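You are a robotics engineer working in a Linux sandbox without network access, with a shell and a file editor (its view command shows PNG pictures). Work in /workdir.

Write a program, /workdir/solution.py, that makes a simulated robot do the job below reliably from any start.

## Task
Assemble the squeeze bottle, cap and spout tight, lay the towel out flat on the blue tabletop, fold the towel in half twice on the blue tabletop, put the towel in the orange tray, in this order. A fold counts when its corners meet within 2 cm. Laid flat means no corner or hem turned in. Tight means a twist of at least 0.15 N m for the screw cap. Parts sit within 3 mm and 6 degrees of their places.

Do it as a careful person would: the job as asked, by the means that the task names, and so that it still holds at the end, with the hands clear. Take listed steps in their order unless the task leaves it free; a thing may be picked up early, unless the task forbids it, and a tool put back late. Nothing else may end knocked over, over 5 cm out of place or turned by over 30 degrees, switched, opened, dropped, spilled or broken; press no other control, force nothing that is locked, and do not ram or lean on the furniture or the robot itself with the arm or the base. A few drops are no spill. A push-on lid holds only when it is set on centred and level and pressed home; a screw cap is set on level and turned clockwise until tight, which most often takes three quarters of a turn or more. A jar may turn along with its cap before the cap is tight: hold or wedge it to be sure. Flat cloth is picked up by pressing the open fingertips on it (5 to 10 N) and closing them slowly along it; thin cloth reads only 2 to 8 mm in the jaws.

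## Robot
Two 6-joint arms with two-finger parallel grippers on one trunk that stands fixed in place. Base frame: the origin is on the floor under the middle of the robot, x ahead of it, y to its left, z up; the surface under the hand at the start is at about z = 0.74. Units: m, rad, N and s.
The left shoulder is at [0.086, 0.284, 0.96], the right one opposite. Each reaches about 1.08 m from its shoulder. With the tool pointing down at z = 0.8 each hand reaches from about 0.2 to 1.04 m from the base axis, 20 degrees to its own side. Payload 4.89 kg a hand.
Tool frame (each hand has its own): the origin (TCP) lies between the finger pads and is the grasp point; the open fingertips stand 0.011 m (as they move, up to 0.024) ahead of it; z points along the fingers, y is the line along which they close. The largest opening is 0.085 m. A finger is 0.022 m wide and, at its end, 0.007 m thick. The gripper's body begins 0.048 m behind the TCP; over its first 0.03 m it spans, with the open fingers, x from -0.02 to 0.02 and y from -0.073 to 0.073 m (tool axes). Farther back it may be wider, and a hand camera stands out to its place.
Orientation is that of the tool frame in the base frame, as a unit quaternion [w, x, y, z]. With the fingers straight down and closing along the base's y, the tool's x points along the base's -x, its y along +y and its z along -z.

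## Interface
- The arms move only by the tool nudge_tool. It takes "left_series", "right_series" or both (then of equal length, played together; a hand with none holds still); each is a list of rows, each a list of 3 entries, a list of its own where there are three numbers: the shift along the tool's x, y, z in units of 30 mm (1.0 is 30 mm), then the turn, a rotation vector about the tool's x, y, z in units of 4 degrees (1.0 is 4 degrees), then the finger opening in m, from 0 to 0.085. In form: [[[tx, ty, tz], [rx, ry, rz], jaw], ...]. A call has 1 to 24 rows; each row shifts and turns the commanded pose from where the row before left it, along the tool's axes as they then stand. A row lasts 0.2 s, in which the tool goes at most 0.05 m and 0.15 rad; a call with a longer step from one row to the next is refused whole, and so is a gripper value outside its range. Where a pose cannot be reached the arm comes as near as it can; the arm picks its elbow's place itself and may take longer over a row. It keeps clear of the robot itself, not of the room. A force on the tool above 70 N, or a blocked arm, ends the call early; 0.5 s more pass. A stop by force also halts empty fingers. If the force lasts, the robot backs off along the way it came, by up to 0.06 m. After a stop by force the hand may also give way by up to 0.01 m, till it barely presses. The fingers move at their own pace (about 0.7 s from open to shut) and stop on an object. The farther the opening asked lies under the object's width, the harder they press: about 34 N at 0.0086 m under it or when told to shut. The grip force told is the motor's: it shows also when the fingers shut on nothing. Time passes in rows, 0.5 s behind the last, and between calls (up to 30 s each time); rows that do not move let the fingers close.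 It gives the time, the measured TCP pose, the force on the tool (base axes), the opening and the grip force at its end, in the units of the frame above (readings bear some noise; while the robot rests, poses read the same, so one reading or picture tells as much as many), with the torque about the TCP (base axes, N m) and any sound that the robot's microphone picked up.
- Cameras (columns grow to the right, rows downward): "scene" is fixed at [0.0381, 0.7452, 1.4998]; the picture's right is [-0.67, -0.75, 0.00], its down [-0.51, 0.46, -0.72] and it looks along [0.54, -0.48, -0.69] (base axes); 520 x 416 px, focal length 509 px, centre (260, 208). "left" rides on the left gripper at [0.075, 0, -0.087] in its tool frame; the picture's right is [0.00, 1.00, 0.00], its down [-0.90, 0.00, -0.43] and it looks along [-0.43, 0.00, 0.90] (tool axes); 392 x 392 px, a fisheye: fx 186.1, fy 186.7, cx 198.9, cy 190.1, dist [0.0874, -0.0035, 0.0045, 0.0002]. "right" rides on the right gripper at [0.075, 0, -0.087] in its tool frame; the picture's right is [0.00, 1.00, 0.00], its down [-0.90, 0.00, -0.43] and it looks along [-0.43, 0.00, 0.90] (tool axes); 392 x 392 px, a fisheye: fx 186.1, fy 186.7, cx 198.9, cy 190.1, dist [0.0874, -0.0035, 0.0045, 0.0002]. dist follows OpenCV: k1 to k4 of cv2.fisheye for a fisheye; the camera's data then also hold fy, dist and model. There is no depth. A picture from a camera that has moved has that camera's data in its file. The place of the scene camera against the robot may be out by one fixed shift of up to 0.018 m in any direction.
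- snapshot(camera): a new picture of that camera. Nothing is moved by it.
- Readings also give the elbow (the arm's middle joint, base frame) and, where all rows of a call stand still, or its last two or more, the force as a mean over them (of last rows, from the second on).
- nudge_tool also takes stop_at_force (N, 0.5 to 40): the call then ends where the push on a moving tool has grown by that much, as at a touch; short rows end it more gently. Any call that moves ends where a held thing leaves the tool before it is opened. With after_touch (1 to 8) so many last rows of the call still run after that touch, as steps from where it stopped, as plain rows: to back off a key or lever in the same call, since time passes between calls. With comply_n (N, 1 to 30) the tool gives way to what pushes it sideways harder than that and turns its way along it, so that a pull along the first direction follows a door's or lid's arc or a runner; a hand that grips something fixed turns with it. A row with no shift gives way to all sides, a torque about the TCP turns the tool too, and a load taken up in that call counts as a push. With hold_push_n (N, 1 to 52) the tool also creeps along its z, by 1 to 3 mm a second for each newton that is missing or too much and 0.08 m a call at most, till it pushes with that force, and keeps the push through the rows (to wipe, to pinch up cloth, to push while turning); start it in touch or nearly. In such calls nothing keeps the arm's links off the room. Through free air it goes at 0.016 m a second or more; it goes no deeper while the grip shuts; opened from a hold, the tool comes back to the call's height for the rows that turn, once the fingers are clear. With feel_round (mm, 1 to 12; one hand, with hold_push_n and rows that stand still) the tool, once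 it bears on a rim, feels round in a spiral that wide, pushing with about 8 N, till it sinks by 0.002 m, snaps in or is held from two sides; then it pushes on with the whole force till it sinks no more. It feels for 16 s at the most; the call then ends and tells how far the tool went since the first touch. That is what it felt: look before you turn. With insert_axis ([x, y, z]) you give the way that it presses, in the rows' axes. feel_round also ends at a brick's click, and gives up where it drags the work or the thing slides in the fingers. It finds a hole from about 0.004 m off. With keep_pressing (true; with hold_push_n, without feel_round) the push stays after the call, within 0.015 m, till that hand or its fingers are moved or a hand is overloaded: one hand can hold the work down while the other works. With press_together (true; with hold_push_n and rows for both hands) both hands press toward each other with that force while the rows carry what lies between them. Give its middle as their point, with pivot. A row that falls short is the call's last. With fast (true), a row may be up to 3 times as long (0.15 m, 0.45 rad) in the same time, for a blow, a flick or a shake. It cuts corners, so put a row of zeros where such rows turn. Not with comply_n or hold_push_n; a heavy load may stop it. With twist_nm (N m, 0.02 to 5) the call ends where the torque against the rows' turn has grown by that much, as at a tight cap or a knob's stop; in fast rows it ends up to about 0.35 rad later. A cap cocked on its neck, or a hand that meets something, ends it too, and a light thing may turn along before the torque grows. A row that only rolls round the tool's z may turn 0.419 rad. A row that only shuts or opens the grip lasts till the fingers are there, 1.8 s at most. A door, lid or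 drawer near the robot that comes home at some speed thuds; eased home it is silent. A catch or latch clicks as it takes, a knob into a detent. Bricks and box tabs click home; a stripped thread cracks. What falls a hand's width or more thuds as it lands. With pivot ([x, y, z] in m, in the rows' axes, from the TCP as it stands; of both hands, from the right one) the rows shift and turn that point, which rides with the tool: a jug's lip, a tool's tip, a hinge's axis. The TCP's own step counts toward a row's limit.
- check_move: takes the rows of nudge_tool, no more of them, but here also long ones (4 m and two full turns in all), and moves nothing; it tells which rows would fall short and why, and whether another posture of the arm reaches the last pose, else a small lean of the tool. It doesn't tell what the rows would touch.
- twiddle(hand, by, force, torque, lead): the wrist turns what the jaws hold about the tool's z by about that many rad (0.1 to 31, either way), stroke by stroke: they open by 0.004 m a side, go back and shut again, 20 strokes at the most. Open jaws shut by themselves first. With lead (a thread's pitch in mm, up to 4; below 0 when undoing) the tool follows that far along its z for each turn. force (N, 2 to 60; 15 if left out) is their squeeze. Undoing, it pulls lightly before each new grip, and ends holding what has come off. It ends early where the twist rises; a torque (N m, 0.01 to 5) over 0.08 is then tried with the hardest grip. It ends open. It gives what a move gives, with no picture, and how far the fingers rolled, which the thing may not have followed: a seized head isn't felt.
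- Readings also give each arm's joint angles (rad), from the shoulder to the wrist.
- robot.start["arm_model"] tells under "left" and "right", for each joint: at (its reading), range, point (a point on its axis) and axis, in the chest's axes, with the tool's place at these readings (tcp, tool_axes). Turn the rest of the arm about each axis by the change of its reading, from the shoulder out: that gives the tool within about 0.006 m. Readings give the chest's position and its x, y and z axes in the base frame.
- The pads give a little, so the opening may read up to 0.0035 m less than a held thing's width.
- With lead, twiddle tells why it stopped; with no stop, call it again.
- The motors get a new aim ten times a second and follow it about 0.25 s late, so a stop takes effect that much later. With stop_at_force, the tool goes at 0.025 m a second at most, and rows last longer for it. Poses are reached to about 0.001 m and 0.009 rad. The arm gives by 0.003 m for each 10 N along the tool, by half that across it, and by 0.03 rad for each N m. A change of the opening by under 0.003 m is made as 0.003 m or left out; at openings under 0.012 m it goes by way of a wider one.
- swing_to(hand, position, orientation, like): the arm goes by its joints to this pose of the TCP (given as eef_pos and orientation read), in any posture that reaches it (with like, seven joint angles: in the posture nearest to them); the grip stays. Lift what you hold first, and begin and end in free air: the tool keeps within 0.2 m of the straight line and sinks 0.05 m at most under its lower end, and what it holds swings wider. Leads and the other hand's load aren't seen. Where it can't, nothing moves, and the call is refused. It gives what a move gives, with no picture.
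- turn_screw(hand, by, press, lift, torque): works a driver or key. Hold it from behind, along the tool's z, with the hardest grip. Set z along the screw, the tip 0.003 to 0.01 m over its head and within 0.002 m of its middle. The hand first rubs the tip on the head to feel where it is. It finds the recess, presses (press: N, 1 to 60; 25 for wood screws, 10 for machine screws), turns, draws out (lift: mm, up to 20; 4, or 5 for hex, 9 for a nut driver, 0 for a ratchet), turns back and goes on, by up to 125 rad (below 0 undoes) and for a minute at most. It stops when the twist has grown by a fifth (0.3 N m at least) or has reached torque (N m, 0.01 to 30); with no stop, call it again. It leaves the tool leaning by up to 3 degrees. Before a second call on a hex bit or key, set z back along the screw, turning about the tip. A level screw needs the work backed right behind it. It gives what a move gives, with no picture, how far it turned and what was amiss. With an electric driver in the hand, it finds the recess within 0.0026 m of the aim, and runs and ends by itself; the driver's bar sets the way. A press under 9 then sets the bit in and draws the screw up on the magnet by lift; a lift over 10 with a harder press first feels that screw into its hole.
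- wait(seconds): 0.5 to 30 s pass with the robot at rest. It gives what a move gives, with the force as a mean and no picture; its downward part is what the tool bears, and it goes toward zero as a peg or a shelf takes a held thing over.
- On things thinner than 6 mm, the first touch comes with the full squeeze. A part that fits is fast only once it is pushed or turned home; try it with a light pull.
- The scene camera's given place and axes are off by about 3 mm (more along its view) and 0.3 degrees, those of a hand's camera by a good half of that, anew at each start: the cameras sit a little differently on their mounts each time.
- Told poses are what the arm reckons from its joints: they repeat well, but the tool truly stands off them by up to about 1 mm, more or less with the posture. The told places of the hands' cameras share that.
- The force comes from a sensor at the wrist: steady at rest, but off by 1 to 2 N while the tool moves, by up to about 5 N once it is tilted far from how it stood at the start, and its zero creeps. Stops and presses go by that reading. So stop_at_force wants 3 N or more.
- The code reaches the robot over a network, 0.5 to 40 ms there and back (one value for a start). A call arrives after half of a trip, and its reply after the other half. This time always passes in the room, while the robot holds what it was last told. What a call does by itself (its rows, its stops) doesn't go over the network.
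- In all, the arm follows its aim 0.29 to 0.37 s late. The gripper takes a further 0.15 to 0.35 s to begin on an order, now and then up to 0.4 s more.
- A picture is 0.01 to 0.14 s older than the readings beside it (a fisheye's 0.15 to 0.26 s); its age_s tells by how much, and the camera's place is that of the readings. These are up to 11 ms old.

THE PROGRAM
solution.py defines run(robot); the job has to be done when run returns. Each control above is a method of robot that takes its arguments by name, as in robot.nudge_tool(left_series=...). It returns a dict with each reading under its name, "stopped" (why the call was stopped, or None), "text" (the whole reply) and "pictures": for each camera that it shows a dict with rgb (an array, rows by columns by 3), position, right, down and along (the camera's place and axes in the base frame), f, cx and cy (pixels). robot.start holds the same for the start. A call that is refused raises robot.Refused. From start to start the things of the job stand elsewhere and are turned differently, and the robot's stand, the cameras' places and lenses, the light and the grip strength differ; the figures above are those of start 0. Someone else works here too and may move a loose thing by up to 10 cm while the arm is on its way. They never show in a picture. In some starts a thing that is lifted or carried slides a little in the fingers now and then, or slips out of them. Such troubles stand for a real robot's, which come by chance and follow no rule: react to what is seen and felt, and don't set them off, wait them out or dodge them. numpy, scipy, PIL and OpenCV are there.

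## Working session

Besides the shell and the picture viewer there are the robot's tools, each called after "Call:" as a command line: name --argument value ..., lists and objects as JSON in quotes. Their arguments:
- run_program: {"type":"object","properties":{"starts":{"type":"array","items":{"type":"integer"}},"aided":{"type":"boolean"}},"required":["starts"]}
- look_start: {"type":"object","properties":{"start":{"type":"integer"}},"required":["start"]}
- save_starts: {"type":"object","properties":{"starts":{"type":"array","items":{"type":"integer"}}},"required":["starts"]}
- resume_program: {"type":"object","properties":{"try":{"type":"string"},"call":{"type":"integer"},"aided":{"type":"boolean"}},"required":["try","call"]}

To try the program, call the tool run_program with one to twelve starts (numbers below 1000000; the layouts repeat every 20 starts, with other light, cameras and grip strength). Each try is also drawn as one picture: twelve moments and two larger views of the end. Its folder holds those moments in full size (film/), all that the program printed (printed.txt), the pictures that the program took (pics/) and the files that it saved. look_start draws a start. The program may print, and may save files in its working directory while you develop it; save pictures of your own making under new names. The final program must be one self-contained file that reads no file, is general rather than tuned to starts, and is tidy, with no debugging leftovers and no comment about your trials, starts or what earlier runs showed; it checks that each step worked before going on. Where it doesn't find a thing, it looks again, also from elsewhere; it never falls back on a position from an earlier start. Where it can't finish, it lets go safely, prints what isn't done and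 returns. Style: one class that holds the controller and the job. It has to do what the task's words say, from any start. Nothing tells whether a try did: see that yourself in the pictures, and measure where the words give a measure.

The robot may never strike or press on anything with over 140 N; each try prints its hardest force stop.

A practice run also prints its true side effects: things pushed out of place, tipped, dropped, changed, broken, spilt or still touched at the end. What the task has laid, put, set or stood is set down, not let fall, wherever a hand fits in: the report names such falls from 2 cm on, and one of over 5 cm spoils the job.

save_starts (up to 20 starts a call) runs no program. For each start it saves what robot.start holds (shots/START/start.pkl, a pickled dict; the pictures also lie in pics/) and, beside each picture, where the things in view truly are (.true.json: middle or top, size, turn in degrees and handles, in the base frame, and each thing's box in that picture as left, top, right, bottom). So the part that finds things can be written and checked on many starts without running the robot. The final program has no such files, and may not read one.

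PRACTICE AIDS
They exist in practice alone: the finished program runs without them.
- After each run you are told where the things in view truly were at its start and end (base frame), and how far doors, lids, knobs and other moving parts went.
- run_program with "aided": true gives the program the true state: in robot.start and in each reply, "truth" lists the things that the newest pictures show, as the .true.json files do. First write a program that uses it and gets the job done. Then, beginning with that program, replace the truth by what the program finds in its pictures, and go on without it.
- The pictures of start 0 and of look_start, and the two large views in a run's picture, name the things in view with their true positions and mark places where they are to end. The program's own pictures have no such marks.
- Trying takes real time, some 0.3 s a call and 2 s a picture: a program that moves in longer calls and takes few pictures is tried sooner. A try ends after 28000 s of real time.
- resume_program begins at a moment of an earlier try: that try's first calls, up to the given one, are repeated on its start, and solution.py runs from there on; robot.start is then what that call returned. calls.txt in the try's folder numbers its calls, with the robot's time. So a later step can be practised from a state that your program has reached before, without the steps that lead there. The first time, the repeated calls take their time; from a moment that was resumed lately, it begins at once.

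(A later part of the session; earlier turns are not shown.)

```bash
cd /workdir && cat src/a_head.py
```

```text
"""Assemble the squeeze bottle, lay the towel out, fold it twice and put it in the tray."""
from itertools import chain
from types import SimpleNamespace

import cv2
import numpy as np
from scipy.spatial.transform import Rotation

HANDS = ("left", "right")
SIDE = {"left": 1.0, "right": -1.0}
UP = np.array([0.0, 0.0, 1.0])
LEFT = np.array([0.0, 1.0])
TABLE = 0.74
OPEN = 0.085
TIPS = 0.024
TRAVEL = TABLE + 0.23
ARM_BASE = {"left": np.array([0.06, 0.42]), "right": np.array([0.06, -0.42])}
TOWEL_LONG, TOWEL_SHORT, MARGIN, STRIPE = 0.435, 0.316, 0.021, 0.021
INSET = 0.03
HOLDER = 0.05

# Heights of the bottle's parts where they stand and where they belong.
NECK, SEATED_TUBE, TIGHT_CAP = TABLE + 0.128, TABLE + 0.130, TABLE + 0.140
LOOSE_TUBE, LOOSE_CAP, COLLAR = TABLE + 0.126, TABLE + 0.025, TABLE + 0.062

# Round marks: the radii of a dark middle and of the lighter band round it.
MOUTH = (0.006, 0.009, 0.010, 0.012)
BORE = (0.0, 0.002, 0.004, 0.009)
CAP_HOLE = (0.0, 0.003, 0.005, 0.009)

# Parts that stand: the height of the TCP and of their foot when they are gripped, their width there and the opening asked.
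STANDING = {"bottle": (NECK + 0.01, TABLE, 0.0246, 0.0), "capped bottle": (TIGHT_CAP + 0.008, TABLE, 0.0328, 0.0),
            "tube": (LOOSE_TUBE + 0.019, TABLE + 0.006, 0.0236, 0.018), "cap": (LOOSE_CAP + 0.008, TABLE, 0.0328, 0.0),
            "spout": (COLLAR + 0.017, COLLAR - 0.018, 0.0127, 0.0)}

# Parts that lie on their side, about the point where they are gripped and with x toward their upper end: their colour and the least
# fit that counts, their outline as bars (from, to, half width), the height and slope of their axis and the way to their foot;
# then the grip: its width and the opening asked, the tool's lean, and how far the point lies ahead of the TCP.
LYING = {
    "bottle": SimpleNamespace(colour="white", least=0.68, bars=[((-0.079, 0), (0.025, 0), 0.032), ((0, 0), (0.038, 0), 0.023), ((0, 0), (0.057, 0), 0.015)],
                              rest=0.028, slope=0.0, foot=0.075, size=0.055, squeeze=0.048, lean=-0.35, ahead=0.003),
    "tube": SimpleNamespace(colour="white", least=0.55, bars=[((-0.125, 0), (-0.01, 0), 0.003), ((-0.019, 0), (-0.005, 0), 0.01)],
                            rest=0.0124, slope=0.075, foot=0.125, size=0.0236, squeeze=0.018, lean=0.0, ahead=0.0136),
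    "cap": SimpleNamespace(colour="cap", least=0.55, bars=[((-0.0125, 0), (0.0125, 0), 0.0165)],
                           rest=0.0145, slope=0.0, foot=0.0145, size=0.0328, squeeze=0.0, lean=-0.6, ahead=0.018),
    "spout": SimpleNamespace(colour="yellow", least=0.45, bars=[((-0.022, 0), (0.016, 0), 0.0033), ((-0.012, 0), (0.002, 0), 0.0065), ((0.015, 0), (0.027, 0.02), 0.0025)],
                             rest=0.0065, slope=0.0, foot=0.022, size=0.0127, squeeze=0.0, lean=0.0, ahead=0.019)}

# Where the hand needs room on the table, about the TCP and with the camera at -x.
HAND = np.array([[0, 0.035], [0, -0.035], [0, 0.06], [0, -0.06], [-0.05, 0], [-0.075, 0.015], [-0.075, -0.015], [-0.095, 0]])

# A step that may be tried again, and a thing that can't be found.
Failed, Lost = RuntimeError, LookupError


def unit(v):
    v = np.asarray(v, float)
    return v / np.linalg.norm(v)


def norm(v):
    return float(np.linalg.norm(v))


def at(xy, z):
    return np.array([xy[0], xy[1], z], float)


def across(v):
    """The plane vector turned a quarter to the left."""
    return np.array([-v[1], v[0]], float)


def heading(v):
    return float(np.arctan2(v[1], v[0]))


def toward(angle):
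    return np.array([np.cos(angle), np.sin(angle)])


def wrap(angle):
    return (angle + np.pi) % (2 * np.pi) - np.pi


def turned(axis, angle):
    return Rotation.from_rotvec(unit(axis) * angle).as_matrix()


def down(yaw=0.0):
    """Tool axes with the fingers down and the camera looking along yaw."""
    return turned(UP, yaw) @ np.diag([-1.0, 1.0, -1.0])


def leaned(axes, way, angle):
    """The axes with the fingertips swung by angle toward a direction of the plane."""
    return turned([way[1], -way[0], 0.0], angle) @ axes


def within_reach(hand, position):
    """The position, drawn in toward the arm's base as far as a hand that points down needs it."""
    offset = position[:2] - ARM_BASE[hand]
    limit = np.sqrt(0.835 - (position[2] - 0.71) ** 2)
    return at(ARM_BASE[hand] + offset * min(1.0, limit / norm(offset)), position[2])


def wrist_yaw(place, yaw):
    """The nearest yaw that the left wrist can take over a place."""
    arm = heading(place[:2] - ARM_BASE["left"]) + 0.27
    return float(np.clip(yaw, max(arm - 2.7, -2.7), min(arm + 2.7, 2.7)))


def project(pic, points):
    """Pixels (column, row) of base-frame points in a hand camera's picture."""
    d = np.asarray(points, float) - pic["position"]
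    x, y, z = d @ pic["right"], d @ pic["down"], d @ pic["along"]
    r = np.hypot(x, y) + 1e-12
    t = np.arctan2(r, z)
    s = t * (1 + np.polyval([*pic["dist"][::-1], 0.0], t * t)) / r
    return np.stack([pic["cx"] - 0.5 + pic["f"] * x * s, pic["cy"] - 0.5 + pic["fy"] * y * s], -1)


def unhidden(pic, uv):
    """Which pixels show the room, not the open gripper or the lens's rim."""
    u, v = (uv[..., 0] - pic["cx"]) / pic["f"], (uv[..., 1] - pic["cy"]) / pic["fy"]
    rows, columns = pic["rgb"].shape[:2]
    inside = (uv[..., 0] > 1) & (uv[..., 0] < columns - 2) & (uv[..., 1] > 1) & (uv[..., 1] < rows - 2)
    return inside & (np.hypot(u, v) < 1.15) & ((v < 0.12) | (pic["open"] & (np.abs(u) < 0.3) & (v < 0.56)))


def colours(rgb):
    """Log red over blue, log green over blue and log brightness."""
    log = np.log(rgb.astype(np.float32) + 6)
    return np.stack([log[..., 0] - log[..., 2], log[..., 1] - log[..., 2], log.mean(-1)], -1)


def table_colour(pic):
    """The colour of the tabletop, which is the bluest large thing in any view."""
    c = colours(cv2.GaussianBlur(pic["rgb"], (0, 0), 1.5))[::2, ::2].reshape(-1, 3)
    c = c[c[:, 2] > 4.3]
    return np.median(c[c[:, 0] < np.percentile(c[:, 0], 8) + 0.12], axis=0)


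def burnt(rgb):
    return rgb[..., :2].min(-1) > 246


def tints(pic, rgb):
    """The colours of an image drawn from a picture, relative to the tabletop's; what is burnt out counts as white."""
    warm, green, light = np.moveaxis(colours(rgb) - table_colour(pic), -1, 0)
    return np.where(burnt(rgb), warm.clip(0.3), warm), green, light


def plan_view(pic, centre, half, cell, z=TABLE):
    """The picture laid on a level plane, with its colours relative to the tabletop's."""
    steps = half - (np.arange(round(2 * half / cell)) + 0.5) * cell
    xy = np.stack(np.meshgrid(centre[0] + steps, centre[1] + steps, indexing="ij"), -1)
    uv = project(pic, np.dstack([xy, np.full(xy.shape[:2], z)])).astype(np.float32)
    rgb = cv2.remap(cv2.GaussianBlur(pic["rgb"], (0, 0), 0.6), uv[..., 0], uv[..., 1], cv2.INTER_LINEAR)
    warm, green, light = tints(pic, rgb)
    seen = unhidden(pic, uv)
    return SimpleNamespace(
        xy=xy, cell=cell, eye=pic["position"], rgb=rgb, seen=seen, warm=warm, green=green, light=light,
        blue=seen & (warm < 0.2) & (green < 0.3) & (light > -0.9),
        white=seen & (np.abs(warm - 0.36) < 0.14) & (light > -0.5),
        red=seen & (warm - green > 0.6) & (green < 0.48),
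        orange=seen & (warm > 0.9) & (green > 0.52),
        yellow=seen & (warm > 0.65) & (green > 0.62 * warm),
        cap=seen & (green - warm > 0.3))


def whole_view(pic, z=TABLE):
    return plan_view(pic, (0.7, 0.0), 0.85, 0.0025, z)


def cells(view, points):
    """The index of points of the plane in the images of a plan view."""
    index = np.round((view.xy[0, 0] - points) / view.cell).astype(int).clip(0, len(view.xy) - 1)
    return index[..., 0], index[..., 1]


def sample(view, image, points):
    return image[cells(view, points)]


def clearance(view, things):
    """The distance of each place from the nearest thing."""
    return cv2.distanceTransform((~things).astype(np.uint8), cv2.DIST_L2, 5) * view.cell


def band_kernel(cell, inner, outer, sector=None):
    """A filter that averages over a ring, or over one eighth of it."""
    steps = np.arange(-round(outer / cell), round(outer / cell) + 1) * cell
    x, y = np.meshgrid(steps, steps, indexing="ij")
    kernel = (np.hypot(x, y) >= inner) & (np.hypot(x, y) <= outer)
    if sector is not None and inner > 0:
        kernel &= np.abs(wrap(np.arctan2(y, x) - sector * np.pi / 4)) <= np.pi / 8
    return (kernel / kernel.sum()).astype(np.float32)


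def band_mean(view, image, inner, outer, sector=None):
    return cv2.filter2D(image.astype(np.float32), -1, band_kernel(view.cell, inner, outer, sector))


def peaks(view, score, least, apart=0.03):
    """The places where a score is highest, best first."""
    score, found = score.copy(), []
    while score.max() > least and len(found) < 3:
        found.append(view.xy.reshape(-1, 2)[score.argmax()])
        score[np.linalg.norm(view.xy - found[-1], axis=-1) < apart] = least
    return found


def find_mark(pic, guess, z, radii, reach):
    """The middle of a round mark at height z within reach of a guess, or None."""
    view = plan_view(pic, guess, reach + 0.015, 0.0004, z)
    inner, outer = (np.array([band_mean(view, view.light, *band, k) for k in range(8)]) for band in (radii[:2], radii[2:]))
    contrast = np.sort(outer - inner, axis=0) * (1 + band_mean(view, burnt(view.rgb), *radii[2:]))
    if radii is CAP_HOLE:
        coloured = band_mean(view, view.cap, 0.004, 0.014) > 0.6
    else:
        coloured = band_mean(view, view.seen & (np.abs(view.warm - 0.36) < 0.14), 0.0, 0.0105) > 0.9
    even = (contrast[:3].mean(0) - 2 * outer.std(0)) * (coloured & (np.linalg.norm(view.xy - guess, axis=-1) < reach))
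    if even.max() < 0.19:
        return None
    near = np.linalg.norm(view.xy - view.xy.reshape(-1, 2)[even.argmax()], axis=-1) < 0.003
    score = contrast.mean(0)[near]
    return np.average(view.xy[near], axis=0, weights=(score - 0.7 * score.max()).clip(0))


def find_raised(pics, guess, z, radii):
    """The middle of a round mark near a guess, if two views bear out that it is at height z."""
    first, second = (find_mark(pic, guess, z, radii, 0.03) for pic in pics)
    return None if first is None or second is None or norm(second - first) > 0.0028 else first


def find_spout(pic, guess, reach):
    """The middle of the spout's collar in the holder and the heading of its nozzle, seen from straight above, or None."""
    view = plan_view(pic, guess, reach + 0.03, 0.0004, COLLAR)
    stout = band_mean(view, view.yellow, 0.0, 0.0065) * (band_mean(view, view.cap, 0.0, 0.02) < 0.02)
    stout[np.linalg.norm(view.xy - guess, axis=-1) > reach] = 0
    if stout.max() < 0.7:
        return None
    spout = blob(view.yellow, stout == stout.max())
    stem = view.xy[spout & (stout > 0.9 * stout.max())].mean(0)
    nozzle = view.xy[spout & (np.linalg.norm(view.xy - stem, axis=-1) > 0.009)]
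    if len(nozzle) < 30 or fit_box(view.xy[spout])[2] > 0.046 or sample(view, band_mean(view, view.blue, 0.008, 0.016), stem) > 0.3:
        return None
    along = unit(nozzle.mean(0) - stem)
    back = np.percentile((view.xy[spout] - stem) @ along, 0.7)
    return stem + (back + 0.006) * along, heading(along)


def on_bottle(pic, place):
    """Whether the bottle's round shoulder shows round a place."""
    view = plan_view(pic, place, 0.04, 0.001, TABLE + 0.095)
    shoulder, beside = (np.abs(np.linalg.norm(view.xy - place, axis=-1) - radius) < 0.002 for radius in (0.024, 0.033))
    return (view.white | view.yellow | view.cap)[shoulder].mean() > 0.93 and view.white[beside].mean() < 0.45


def find_top(pic, guess):
    """The middle of the standing bottle near a guess and how many parts are on it, or None."""
    view = plan_view(pic, guess, 0.05, 0.0005, TIGHT_CAP)
    capped = band_mean(view, view.cap | view.yellow, 0.0, 0.016)
    if capped.max() > 0.85 and band_mean(view, view.yellow, 0.0, 0.016)[capped > 0.85].min() > 0.12:
        tops = [(view.xy[capped > capped.max() - 0.03].mean(0), 3)]
    else:
        marks = ((2, TIGHT_CAP, CAP_HOLE), (0, NECK, MOUTH), (1, SEATED_TUBE, BORE))
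        tops = ((find_mark(pic, guess, z, radii, 0.03), parts) for parts, z, radii in marks)
    return next((top for top in tops if top[0] is not None and on_bottle(pic, top[0])), None)


def outline_points(part, step):
    """Points that fill a lying part's outline, and points of a band round it."""
    steps = np.arange(-0.14, 0.07, step) + step / 3
    points = np.stack(np.meshgrid(steps, step * np.arange(-round(0.04 / step), round(0.04 / step) + 1)), -1).reshape(-1, 2)
    beyond = []
    for start, end, half in part.bars:
        offset, along = points - np.add(start, end) / 2, np.subtract(end, start)
        beyond.append(np.maximum(np.abs(offset @ unit(along)) - norm(along) / 2, np.abs(offset @ across(unit(along))) - half))
    beyond = np.min(beyond, axis=0)
    return points[beyond < 0], points[(beyond > step / 2) & (beyond < step * 1.5 + 0.001)]


def fit_outline(view, shown, part, places, angles, step):
    """For each place, how well the part's outline fits what is shown there at best, and its axes in that fit."""
    body, band = (points[::1 + len(points) * len(places) // 150000] for points in outline_points(part, step))
    frames = np.array([[toward(a), side * across(toward(a))] for a in angles for side in (1, -1)])
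    scores = np.array([sample(view, shown, places[:, None] + body @ f).mean(1)
                       * (1 - sample(view, shown, places[:, None] + band @ f).mean(1)) for f in frames])
    return scores.max(0), frames[scores.argmax(0)]


def likely_places(pics, part, allowed):
    """The places where the pictures of the whole table may show a lying part, best first."""
    views = [whole_view(pic, TABLE + part.rest * 0.8) for pic in pics]
    view, shown = views[0], np.sum([getattr(v, part.colour) for v in views], axis=0) / (np.sum([v.seen for v in views], axis=0) + 0.2)
    near = allowed & (band_mean(view, shown, 0.0, 0.01) > 0.1) & (band_mean(view, shown, part.size, part.size + 0.01) < 0.6)
    near[::2] = near[:, ::2] = False
    score = np.zeros(near.shape)
    if near.any():
        score[near] = fit_outline(view, shown, part, view.xy[near], np.radians(np.arange(0, 360, 4)), 0.003)[0]
    return peaks(view, score, 0.2)


def fit_lying(pic, part, guess, base):
    """The best fit near a guess of a part that lies at that height over the table."""
    view = plan_view(pic, guess, 0.18, 0.001, TABLE + base + part.rest * 0.8)
    shown = cv2.GaussianBlur(getattr(view, part.colour).astype(np.float32), (0, 0), 1.0)
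    place, angle = guess, 0.0
    for reach, grain, sweep, turn in ((0.03, 0.003, 180, 4), (0.003, 0.0005, 5, 1)):
        steps = np.arange(-reach, reach + 1e-6, grain)
        places = place + np.stack(np.meshgrid(steps, steps), -1).reshape(-1, 2)
        scores, frames = fit_outline(view, shown, part, places, angle + np.radians(np.arange(-sweep, sweep, turn)), max(grain, 0.001))
        place, frame = places[scores.argmax()], frames[scores.argmax()]
        angle = heading(frame[0])
    return SimpleNamespace(place=place, up=frame[0], base=base, frame=frame, view=view, score=scores.max())


def find_lying(pics, part, guess):
    """A part that two views show near a guess, on the table or on something low, with the points it covers and the room round it; or None."""
    found = fit_lying(pics[0], part, guess, 0.0)
    shift, way = fit_lying(pics[1], part, found.place, 0.0).place - found.place, pics[0]["position"] - pics[1]["position"]
    base = shift @ unit(way[:2]) * (found.view.eye[2] - TABLE) / norm(way[:2] + shift)
    if base > 0.02 > part.rest:
        found = fit_lying(pics[0], part, found.place, base)
    if found.score < part.least or base > HOLDER + 0.02:
        return None
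    view, own = found.view, np.zeros(found.view.seen.shape, bool)
    own[cells(view, found.place + outline_points(part, 0.001)[0] @ found.frame)] = True
    found.points = view.xy[getattr(view, part.colour) & grown(own, 9)]
    found.room = clearance(view, opened(view.seen & (view.warm > 0.2) & ~grown(own, 11), 3))
    return found


def crowding(found, middle, yaw, width):
    """How badly a grip on a lying part is hemmed in by other things."""
    frame = np.array([toward(yaw), across(toward(yaw))])
    fingers = np.array([(x, side * (width / 2 + y)) for x in (-0.009, 0, 0.009) for side in (-1, 1) for y in (0.005, 0.01, 0.014)])
    return (15 * (0.004 - sample(found.view, found.room, middle + fingers @ frame)).clip(0).sum()
            + (0.03 - sample(found.view, found.room, middle + HAND @ frame)).clip(0).sum())


def awkward(found, width):
    """Whether a lying part is turned or hemmed in so that it can't be gripped with the camera toward its upper end."""
    yaw = heading(-found.up)
    return wrist_yaw(found.place, yaw) != yaw or (not found.base and crowding(found, found.place, yaw, width) > 0.02)


def clearest_grip(found):
    """The middle, yaw and width of a grip on a lying part that keeps the hand clear of other things; not the same each time."""
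    centre, options = found.points.mean(0), []
    for spot in found.points[::1 + len(found.points) // 60]:
        for yaw in np.linspace(wrist_yaw(spot, -np.pi), wrist_yaw(spot, np.pi), 21):
            side = across(toward(yaw))
            between = (found.points[np.abs((found.points - spot) @ toward(yaw)) < 0.012] - spot) @ side
            middle, width = spot + side * (between.max() + between.min()) / 2, np.ptp(between)
            cost = crowding(found, middle, yaw, width) + 2 * width + 10 * (width > 0.068) + 1.5 * norm(middle - centre) + 0.005 * abs(yaw)
            options.append((cost + np.random.uniform(0, 0.03), middle, yaw, width))
    return min(options, key=lambda option: option[0])[1:]


def bottle_likeness(pic, places):
    """How well the picture fits a bottle that stands at each of the places, and where it can tell."""
    rows, columns = pic["rgb"].shape[:2]
    warm = tints(pic, cv2.GaussianBlur(pic["rgb"], (0, 0), 0.6))[0]
    white, blue = np.abs(warm - 0.36) < 0.14, warm < 0.2
    ray = places - pic["position"][:2]
    side = ray[..., ::-1] * [-1, 1] / (np.linalg.norm(ray, axis=-1, keepdims=True) + 1e-9)

    def share(mask, spots):
        uv = np.array([project(pic, np.dstack([places + offset * side, np.full(places.shape[:2], TABLE + z)]))
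                       for offset, z in spots])
        hit = mask[uv[..., 1].round().astype(int).clip(0, rows - 1), uv[..., 0].round().astype(int).clip(0, columns - 1)]
        return hit.mean(0), unhidden(pic, uv).all(0)

    inside, seen = share(white, [(s * 0.022, z) for s in (-1, 0, 1) for z in (0.003, 0.03, 0.09)] + [(0, 0.11), (0, 0.127)])
    beside, _ = share(blue, [(s * 0.037, z) for s in (-1, 1) for z in (0.003, 0.03, 0.06, 0.09)])
    return inside ** 3 * (0.3 + 0.7 * beside), seen


def disc(size):
    size = max(1, round(size)) | 1
    return cv2.getStructuringElement(cv2.MORPH_ELLIPSE, (size, size))


def opened(mask, size):
    return cv2.morphologyEx(mask.astype(np.uint8), cv2.MORPH_OPEN, disc(size)) > 0


def hull(mask):
    if not mask.any():
        return mask
    return cv2.fillConvexPoly(np.zeros(mask.shape, np.uint8), cv2.convexHull(cv2.findNonZero(mask.astype(np.uint8))), 1) > 0


def grown(mask, size):
    return cv2.dilate(mask.astype(np.uint8), disc(size)) > 0


def filled(mask):
    outlines, _ = cv2.findContours(mask.astype(np.uint8), cv2.RETR_EXTERNAL, cv2.CHAIN_APPROX_NONE)
    return cv2.drawContours(np.zeros(mask.shape, np.uint8), outlines, -1, 1, -1) > 0


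def blob(mask, weight):
    """The connected part of mask that holds the most of weight; empty if none holds any."""
    count, labels = cv2.connectedComponents(mask.astype(np.uint8))
    score = np.bincount(labels[mask & weight], minlength=count)
    return (labels == score.argmax()) & mask


def outline(view, mask):
    """The points round a connected mask, in order."""
    lines, _ = cv2.findContours(mask.astype(np.uint8), cv2.RETR_EXTERNAL, cv2.CHAIN_APPROX_NONE)
    line = max(lines, key=len)[:, 0]
    return view.xy[line[:, 1], line[:, 0]]


def farthest(points, direction, depth=0.001):
    """The middle of the points that lie farthest along a direction."""
    reach = points @ unit(direction)
    best = points[reach.argmax()]
    return points[(reach >= reach.max() - depth) & (np.linalg.norm(points - best, axis=1) < 0.02)].mean(0)


def fit_line(points):
    middle = points.mean(0)
    return middle, np.linalg.svd(points - middle, full_matrices=False)[2][0]


def fit_box(points):
    """Middle, long axis, length and width of the smallest rectangle round the points."""
    (x, y), (a, b), angle = cv2.minAreaRect((points * 1000).astype(np.float32))
    axis = toward(np.radians(angle))
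    return np.array([x, y]) / 1000, axis if a >= b else across(axis), max(a, b) / 1000, min(a, b) / 1000


def inside(box, points, margin=0.0):
    offset = points - box.middle
    return (np.abs(offset @ box.axis) < box.length / 2 + margin) & (np.abs(offset @ across(box.axis)) < box.width / 2 + margin)


def behind(view, box):
    """Where a box that stands on the table covers a plan view."""
    shares = np.linspace(0, box.height / (view.eye[2] - TABLE), 3)
    return np.any([inside(box, view.xy + (view.eye[:2] - view.xy) * s, 0.004) for s in shares], axis=0)


def measure_towel(view, mask):
    """The box round the towel's outline, the outline's corners (far or near, left or right) and how well they fill the box."""
    rim = outline(view, mask)
    middle, axis, _, _ = fit_box(rim)
    axis = max(axis, across(axis), key=lambda a: abs(a[1]))
    left = axis * np.sign(axis[1])
    far = -across(left)
    depth, breadth = np.ptp(rim @ far), np.ptp(rim @ left)
    corners = {(i, j): farthest(rim, i * far + j * left) for i in (-1, 1) for j in (-1, 1)}
    blunt = max(norm(middle + (i * depth * far + j * breadth * left) / 2 - c) for (i, j), c in corners.items())
    area = mask.sum() * view.cell ** 2
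    return SimpleNamespace(view=view, mask=mask, stripes=opened(view.red & mask, 9), rim=rim, middle=middle, left=left, far=far,
                           corners=corners, depth=depth, breadth=breadth, blunt=blunt, fill=area / (depth * breadth),
                           spread=area / (TOWEL_LONG * TOWEL_SHORT))


def stripe_depths(towel, start, end, skip):
    """How far the stripe's outer and inner border lie inside the outline, along a side that has the towel to its left."""
    along = unit(end - start)
    steps, offsets = np.arange(skip, norm(end - start) - skip, 0.004), np.arange(-0.05, 0.09, 0.001)
    points = start + steps[:, None, None] * along + offsets[None, :, None] * across(along)
    cloth, stripe = (np.where(sample(towel.view, image, points), offsets, np.nan) for image in (towel.mask, towel.stripes))
    hem = np.fmin.reduce(cloth, axis=1)
    return np.fmin.reduce(stripe, axis=1) - hem, np.fmax.reduce(stripe, axis=1) - hem


def hem_lies_out(towel, end):
    """Whether the near (-1) or far (1) hem shows at full length, with its whole white margin outside the stripe."""
    side = towel.corners[end, -end], towel.corners[end, end]
    return norm(side[1] - side[0]) > TOWEL_LONG - 0.012 and bool((stripe_depths(towel, *side, 0.006)[0] >= MARGIN - 0.005).all())


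def hems_meet(towel, start, end):
    """Whether the layers' hems lie on each other along a side: no lower one shows much beyond the top one."""
    outer, inner = stripe_depths(towel, start, end, 0.012)
    return bool(((outer >= MARGIN - 0.005) & (inner <= MARGIN + STRIPE + 0.013)).all())


def ridged(towel):
    """Whether a ridge or a turned-back layer casts a shadow on the towel's plain part."""
    light = towel.view.light[~grown(~towel.mask, 21) & ~grown(towel.stripes, 31)]
    return light.min() < np.median(light) - 0.2


def stripe_pieces(towel, edge):
    """The long pieces of stripe, longest first: a spot inside either end, their side, near (-1) or far (1), and whether they run steeply."""
    count, labels = cv2.connectedComponents(towel.stripes.astype(np.uint8))
    pieces = []
    for label in range(1, count):
        points = towel.view.xy[labels == label]
        middle, along = fit_line(points)
        steep = abs(along[1]) < 0.65
        points = points[np.abs(points[:, 0] - edge - 0.19) < (0.17 if steep else 1.0)]
        reach = (points - middle) @ along * np.copysign(1, along[1])
        if len(reach) and np.ptp(reach) > (0.19 if steep else 0.22):
            right, left = (points[np.abs((s * reach).max() - INSET - s * reach) < 0.012].mean(0) for s in (-1, 1))
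            end = 1 if (towel.view.xy[towel.mask].mean(0) - right) @ across(left - right) > 0 else -1
            if min(right[0], left[0]) > edge + 0.03:
                pieces.append(SimpleNamespace(length=np.ptp(reach), right=right, left=left, end=end, steep=steep))
    return sorted(pieces, key=lambda p: -p.length)


def trailing_path(start, end, length):
    """A path for cloth that hangs by that length: its lower end is set down and dragged, and the rest follows."""
    way, spare = np.sign(end - start), abs(end - start) - length
    path = [(start, length + 0.03), (start + 0.01 * way, length + 0.01), (start + 0.06 * way, length - 0.02),
            (start + (0.06 + spare) * way, length - 0.04), (end - 0.015 * way, 0.024), (end, 0.009)]
    return [(depth, 0, height, 0) for depth, height in path]


def draping_path(end, length):
    """A path for folded cloth that hangs by that length: it is lowered beyond the table's edge and drawn onto the top.

    The fingers end pitched back, since a sharp bend at their tips would leave the lower half short.
    """
    path = [(-0.07, length + 0.04, 0), (-0.07, 0.10, 0.15), (-0.02, 0.05, 0.45), (0.04, 0.035, 0.5), (end - 0.09, 0.03, 0.55), (end, 0.016, 0.62)]
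    return [(depth, 0, height, pitch) for depth, height, pitch in path]


def hem_path(end, overhang):
    """A path that lays the towel down by one hem. The other trails, drawn over the table's edge or dragged on the top."""
    length = TOWEL_SHORT - 0.052
    if end < 0:
        return trailing_path(*((0.31, -0.012) if overhang else (0.35, 0.05)), length)
    return [(depth, 0, height, 0) for depth, height in ((-0.06, 0.32), (-0.06, 0.17), (0.03, 0.16), (0.2, 0.09), (0.295, 0.024), (0.31, 0.009))]


def sideways_path(end, side, slack):
    """A path that lays the towel down so that the side that dangles trails as well."""
    path = [(0.0, 1, 0.35), (0.02, 1, 0.29), (0.08, 1, 0.24), (0.19, 1, 0.17), (0.23, 0.7, 0.12), (0.29, 0.07, 0.03), (0.30, 0, 0.009)]
    return [(0.01 + way if end > 0 else 0.35 - way, side * (min(0.14, 2 * slack + 0.02) * trail - slack), height, 0) for way, trail, height in path]
```

```bash
cd /workdir && cat src/b_motion.py src/c_survey.py
```

```text
class Job:
    """The controller of both arms and the steps of the job."""

    def __init__(self, robot):
        self.robot = robot
        self.now, self.heard = robot.start, []
        self.jaw = {h: OPEN if self.width(h) > 0.08 else 0.0 for h in HANDS}
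        self.mount = {h: np.zeros(3) for h in HANDS}
        self.map = self.edge = self.pictures = None
        self.places, self.leads, self.surveys = {}, {}, 0
        self.held = self.origin = self.foot = self.lean = self.upright = None
        self.spot = self.parts = self.nozzle = None
        self.steadied = self.tight = self.snapped = self.ironed = False
        self.held_end = 1
        self.misses = self.passes = self.short_passes = self.slack = 0
        self.doubled = self.last_loose = None
        self.done = [False] * 4

    # ---- readings and motion ----

    def call(self, name, **arguments):
        try:
            reply = getattr(self.robot, name)(**arguments)
        except self.robot.Refused as error:
            raise Failed(str(error)) from error
        if "left_eef_pos" in reply:
            self.now = reply
        self.heard += [line for line in reply["text"].splitlines() if line.startswith("heard")]
        return reply

    def pos(self, hand):
        return np.array(self.now[hand + "_eef_pos"], float)

    def axes(self, hand):
        return Rotation.from_quat(np.roll(self.now[hand + "_orientation"], -1)).as_matrix()

    def width(self, hand):
        return self.now[hand + "_grip_width"]

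    def force(self, hand):
        return np.array(self.now[hand + "_force"], float)

    def picture(self, hand):
        pic = dict(self.call("snapshot", camera=hand)["pictures"][hand], open=self.width(hand) > 0.08)
        pic["position"] = pic["position"] + self.axes(hand) @ self.mount[hand]
        return pic

    def rows(self, hand, poses):
        """The rows that lead from the hand's present pose through (position, axes, jaw) poses."""
        p, r = self.pos(hand), self.axes(hand)
        rows = []
        for q, s, jaw in poses:
            turn = Rotation.from_matrix(r.T @ s).as_rotvec() / np.radians(4)
            rows.append([(r.T @ (q - p) / 0.03).tolist(), turn.tolist(), float(jaw)])
            p, r = q, s
        return rows

    def sampled(self, stations, step, turn):
        """Stations ({hand: (position, axes, jaw)}, any of them None to keep it) cut into rows' worth of poses."""
        last = {h: (self.pos(h), self.axes(h), self.jaw[h]) for h in HANDS if any(h in s for s in stations)}
        poses = []
        for station in stations:
            goal = {h: tuple(old if new is None else np.asarray(new, float)
                             for old, new in zip(last[h], (*station.get(h, ()), None, None, None))) for h in last}
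            spin = {h: [Rotation.from_matrix(pose[h][1] @ down().T).as_rotvec() for pose in (last, goal)] for h in last}
            length = max(max(norm(goal[h][0] - last[h][0]) / step, norm(spin[h][1] - spin[h][0]) / turn) for h in last)
            count = max(1, int(np.ceil(length - 1e-6)))
            for t in np.arange(1, count + 1) / count:
                poses.append({h: ((1 - t) * last[h][0] + t * goal[h][0],
                                  Rotation.from_rotvec((1 - t) * spin[h][0] + t * spin[h][1]).as_matrix() @ down(),
                                  goal[h][2]) for h in last})
            last = goal
        return poses

    def play(self, series, **options):
        """Run {hand: rows}. True if a touch or twist that was asked for ended it; any other stop is an error."""
        stopped = self.call("nudge_tool", **{h + "_series": rows for h, rows in series.items()}, **options)["stopped"]
        self.jaw.update({h: rows[-1][2] for h, rows in series.items()})
        if stopped and "asked" not in stopped:
            raise Failed(stopped)
        return bool(stopped)

    def miss(self, station):
        return max(max(norm(self.pos(h) - p), 0.05 * Rotation.from_matrix(self.axes(h).T @ r).magnitude())
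                   for h, (p, r, _) in station.items())

    def move(self, *stations, step=0.04, turn=0.115, rest=0, within=0.005, **options):
        """Go through the stations in straight lines. True if a touch that was asked for ended it."""
        poses = self.sampled(stations, step, turn)
        poses += poses[-1:] * rest
        for first in range(0, len(poses), 24):
            part = poses[first:first + 24]
            if self.play({h: self.rows(h, [p[h] for p in part]) for h in part[0]}, **options):
                return True
            if self.miss(part[-1]) > within:
                self.call("wait", seconds=0.5)
            if self.miss(part[-1]) > 0.03:
                raise Failed("a pose is out of reach")
        if self.miss(poses[-1]) > within:
            mend = self.sampled(poses[-1:] * 2, step, turn)[:24]
            if self.play({h: self.rows(h, [p[h] for p in mend]) for h in mend[0]}, **options):
                return True
            if self.miss(poses[-1]) > 0.012:
                raise Failed("a pose is out of reach")
        return False

    def go(self, hand, position=None, axes=None, jaw=None, **options):
        return self.move({hand: (position, axes, jaw)}, **options)

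    def shift(self, hand, by, **options):
        return self.go(hand, self.pos(hand) + by, **options)

    def stand(self, hand, jaws, **options):
        """Rows that only set the fingers."""
        return self.play({hand: [[[0, 0, 0], [0, 0, 0], float(w)] for w in jaws]}, **options)

    def lower(self, hand, z, force=4, step=0.003):
        """Go straight down to z at most. True if the hand met something."""
        return self.go(hand, at(self.pos(hand), z), step=step, stop_at_force=force)

    def can_reach(self, *stations):
        """Whether the arms get through the stations in straight lines."""
        series = {h + "_series": self.rows(h, [(*s[h][:2], self.jaw[h]) for s in stations]) for h in stations[0]}
        return "fall short" not in self.call("check_move", **series)["text"]

    def rise(self, height, hands=HANDS):
        low = {h: (within_reach(h, at(self.pos(h), height)),) for h in hands if self.pos(h)[2] < height - 0.005}
        if low:
            self.move(low, step=0.03)

    def hanging(self):
        """How much higher the left hand must keep for what hangs from it."""
        return 0.06 if self.held == "tube" else 0.0

    def travel(self, hand, position, axes, jaw=None, height=TRAVEL, **options):
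        """Go up, across and down to a pose."""
        level = max(height + self.hanging(), position[2])
        self.move({hand: (within_reach(hand, at(self.pos(hand), max(level, self.pos(hand)[2]))),)},
                  {hand: (within_reach(hand, at(position, level)), axes, jaw)}, {hand: (position,)}, rest=1, **options)

    def parked(self, hand):
        return np.array([0.40, SIDE[hand] * 0.52, TABLE + 0.30]), down(), OPEN

    # ---- the table as a whole ----

    def survey(self):
        """Look over the table from high up, each time from other places: its top, its front edge, the tray and where the parts may be."""
        hands = ["left"] if self.steadied else HANDS
        back, out = ((0.0, 0.0), (0.07, 0.12), (0.035, 0.06))[self.surveys % 3]
        self.surveys += 1
        self.rise(TABLE + 0.30, hands)
        self.pictures = []
        for x, y in ((0.52, 0.44), (0.76, 0.54), (0.72, 0.22)):
            self.move({h: (np.array([x - back, SIDE[h] * (y + out), TABLE + 0.35]), down(), None if self.held and h == "left" else OPEN)
                       for h in hands}, rest=1)
            self.pictures += [self.picture(h) for h in hands]
        if "right" in hands:
            self.go("right", *self.parked("right"))
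            self.places["tray"] = self.find_tray(self.pictures) or self.places.get("tray")
        self.read_table(self.pictures)

    def read_table(self, pics):
        views = [whole_view(pic) for pic in pics]
        view = views[0]
        bare = opened(np.any([v.blue for v in views], axis=0), 3)
        bare = blob(bare, bare)
        x, y = view.xy[..., 0], view.xy[..., 1]
        edge = float(np.median(np.where(bare, x, 9.0).min(0)[bare.any(0)]))
        top = (x > edge + 0.008) & (y > y[bare].min() + 0.015) & (y < y[bare].max() - 0.015)
        view.things = opened(top & ~bare, 3)
        red = np.sum([v.red & ~grown(v.orange, 7) for v in views], axis=0) > 1
        view.towel = blob(opened(view.things & (x < edge + 0.43) & ~np.any([v.cap | v.orange for v in views], axis=0), 9), opened(red, 3))
        self.map, self.edge = view, edge
        small = top & (band_mean(view, opened(view.things, 0.11 / view.cell), 0.0, 0.03) < 0.75)
        near = np.linalg.norm(view.xy - ARM_BASE["left"], axis=-1) < 0.92
        view.open = top & near & (band_mean(view, bare, 0.035, 0.05) > 0.25)
        small &= near
        around = small * band_mean(view, bare, 0.025, 0.055)
        uncapped = self.agreed(pics, COLLAR, "cap", 0.02) < 0.01
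        self.leads = {"tube": [], "cap": peaks(view, self.agreed(pics, LOOSE_CAP, "cap", 0.014) * around.clip(0) ** 0.5, 0.15),
                      "spout": peaks(view, self.agreed(pics, COLLAR, "yellow", 0.007) * around * uncapped, 0.03)}
        coarse = SimpleNamespace(xy=view.xy[::2, ::2])
        likeness, seen = np.array([bottle_likeness(pic, coarse.xy) for pic in pics]).swapaxes(0, 1)
        covered = small & (band_mean(view, view.things, 0.0, 0.02) > 0.8)
        alone = covered * band_mean(view, bare, 0.04, 0.06).clip(0) ** 0.5
        self.leads["bottle"] = peaks(coarse, (likeness * seen).sum(0) / (seen.sum(0) + 0.5) * alone[::2, ::2], 0.25)

    def agreed(self, pics, z, colour, radius):
        """The share of a colour round each place at height z, as the pictures that show the place agree on it."""
        views = [whole_view(pic, z) for pic in pics]
        shares = np.array([band_mean(v, getattr(v, colour), 0.0, radius) for v in views])
        return (shares.clip(0) ** 0.5).sum(0) ** 2 / (np.sum([v.seen for v in views], axis=0) + 0.5) ** 2

    def find_tray(self, pics):
        """The middle of the tray and the direction of its long side, or None."""
        views = [whole_view(pic, TABLE + 0.035) for pic in pics]
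        votes = np.sum([v.orange for v in views], axis=0)
        against = np.sum([v.blue for v in views], axis=0)
        mask = opened((votes > 0) & (against == 0), 5)
        mask = blob(mask, mask)
        middle, axis, length, width = fit_box(views[0].xy[mask]) if mask.any() else (None, None, 0, 0)
        if width < 0.18:
            return None
        return SimpleNamespace(middle=middle, axis=axis * np.sign(axis[0]), length=length, width=width, height=0.035)

    def locate_tray(self):
        """Look at the tray where it was last seen, as it may have been moved; else look over the table."""
        for _ in range(5):
            old = self.places.get("tray")
            self.places["tray"] = new = old and self.find_tray([self.look_down(old.middle)])
            if new is None:
                self.survey()
            elif norm(new.middle - old.middle) < 0.02:
                return
        raise Lost("the tray is not in sight")

    def lane(self):
        """The y of the strip beside the tray where the towel is worked on."""
        tray = self.places["tray"]
        rim = tray.middle[1] + (abs(tray.axis[0]) * tray.width + abs(tray.axis[1]) * tray.length) / 2
        return rim + TOWEL_LONG / 2 + 0.022

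    def room(self, *ignored):
        """The distance of each place from the nearest thing, leaving out what lies in the (middle, radius) discs."""
        things = self.map.things.copy()
        for middle, radius in ignored:
            things[np.linalg.norm(self.map.xy - middle, axis=-1) < radius] = False
        return clearance(self.map, things)

    def mark(self, middle, radius, taken):
        self.map.things[np.linalg.norm(self.map.xy - middle, axis=-1) < radius] = taken

    def roomy_axes(self, spot, radius):
        """Downward axes that keep the fingers and the camera clear of whatever stands round a spot."""
        room = self.room((spot, radius))

        def cost(yaw):
            clear = sample(self.map, room, spot + HAND @ turned(UP, yaw)[:2, :2].T)
            return ((0.04 - clear).clip(0) ** 2).sum() + 2e-5 * abs(yaw)

        return down(min((wrist_yaw(spot, yaw) for yaw in np.radians(np.arange(-135, 136, 15))), key=cost))

    def side_axes(self, position, lean):
        """Axes for the left hand that lean that far with the camera on top, from a side where the wrist has room."""
        room = self.room((position[:2], 0.06))

        def cost(angle):
            behind = position[:2] - np.outer(np.arange(0.06, 0.34, 0.03), toward(angle))
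            return (0.07 - sample(self.map, room, behind)).clip(0).sum() + 0.1 * abs(angle + 2.3)

        for angle in sorted(np.radians(np.arange(-195, -74, 15)), key=cost):
            axes = leaned(down(angle + np.pi), toward(angle), lean)
            if self.can_reach(*[{"left": (position + height * UP, axes)} for height in (0.15, 0.0)]):
                return axes
        raise Failed("the hand can't come from the side")

    def free_spot(self):
        """A place with room all round, in easy reach of the left hand."""
        spots = np.array([self.in_lane(depth) + y * LEFT for depth in np.arange(0.1, 0.33, 0.02) for y in np.arange(-0.1, 0.61, 0.02)])
        strain = np.abs(np.linalg.norm(spots - ARM_BASE["left"], axis=1) - 0.55)
        return spots[(sample(self.map, self.room(), spots).clip(0, 0.15) - strain.clip(0.18) - 0.05 * strain).argmax()]

    def work_spot(self, bottle):
        """A place for the bottle well beside the towel's lane, with room for both hands; where it stands, if that will do."""
        room = self.room((bottle, 0.05))
        spots = [self.in_lane(depth) + y * LEFT for depth in np.arange(0.06, 0.27, 0.01) for y in np.arange(0.40, 0.51, 0.01)]

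        def cost(spot):
            depth, aside = spot - self.in_lane(0.0)
            behind = spot - np.outer([0.08, 0.12, 0.16], unit(spot - ARM_BASE["right"]))
            return (30 * max(0.0, 0.11 - sample(self.map, room, spot)) + 3 * (0.04 - sample(self.map, room, behind)).clip(0).sum()
                    + 30 * max(0.0, norm(spot - ARM_BASE["right"]) - 1.03) + 30 * max(0.0, 0.39 - aside) + 0.5 * aside
                    + 1.5 * abs(depth - 0.16) + 0.2 * (spot is not bottle))

        return min([bottle, *spots], key=cost)

    def low_way(self, start, end):
        """A point to go by so that the bottle, carried low, passes clear of other things; or None."""
        room = self.room((start, 0.05))
        for aside in sorted(np.arange(-0.16, 0.17, 0.02), key=abs):
            via = (start + end) / 2 + aside * across(unit(end - start))
            way = np.vstack([np.linspace(start, via, 30), np.linspace(via, end, 30)])
            if via[0] > self.edge + 0.06 and sample(self.map, room, way).min() > 0.042:
                return via
        return None
```

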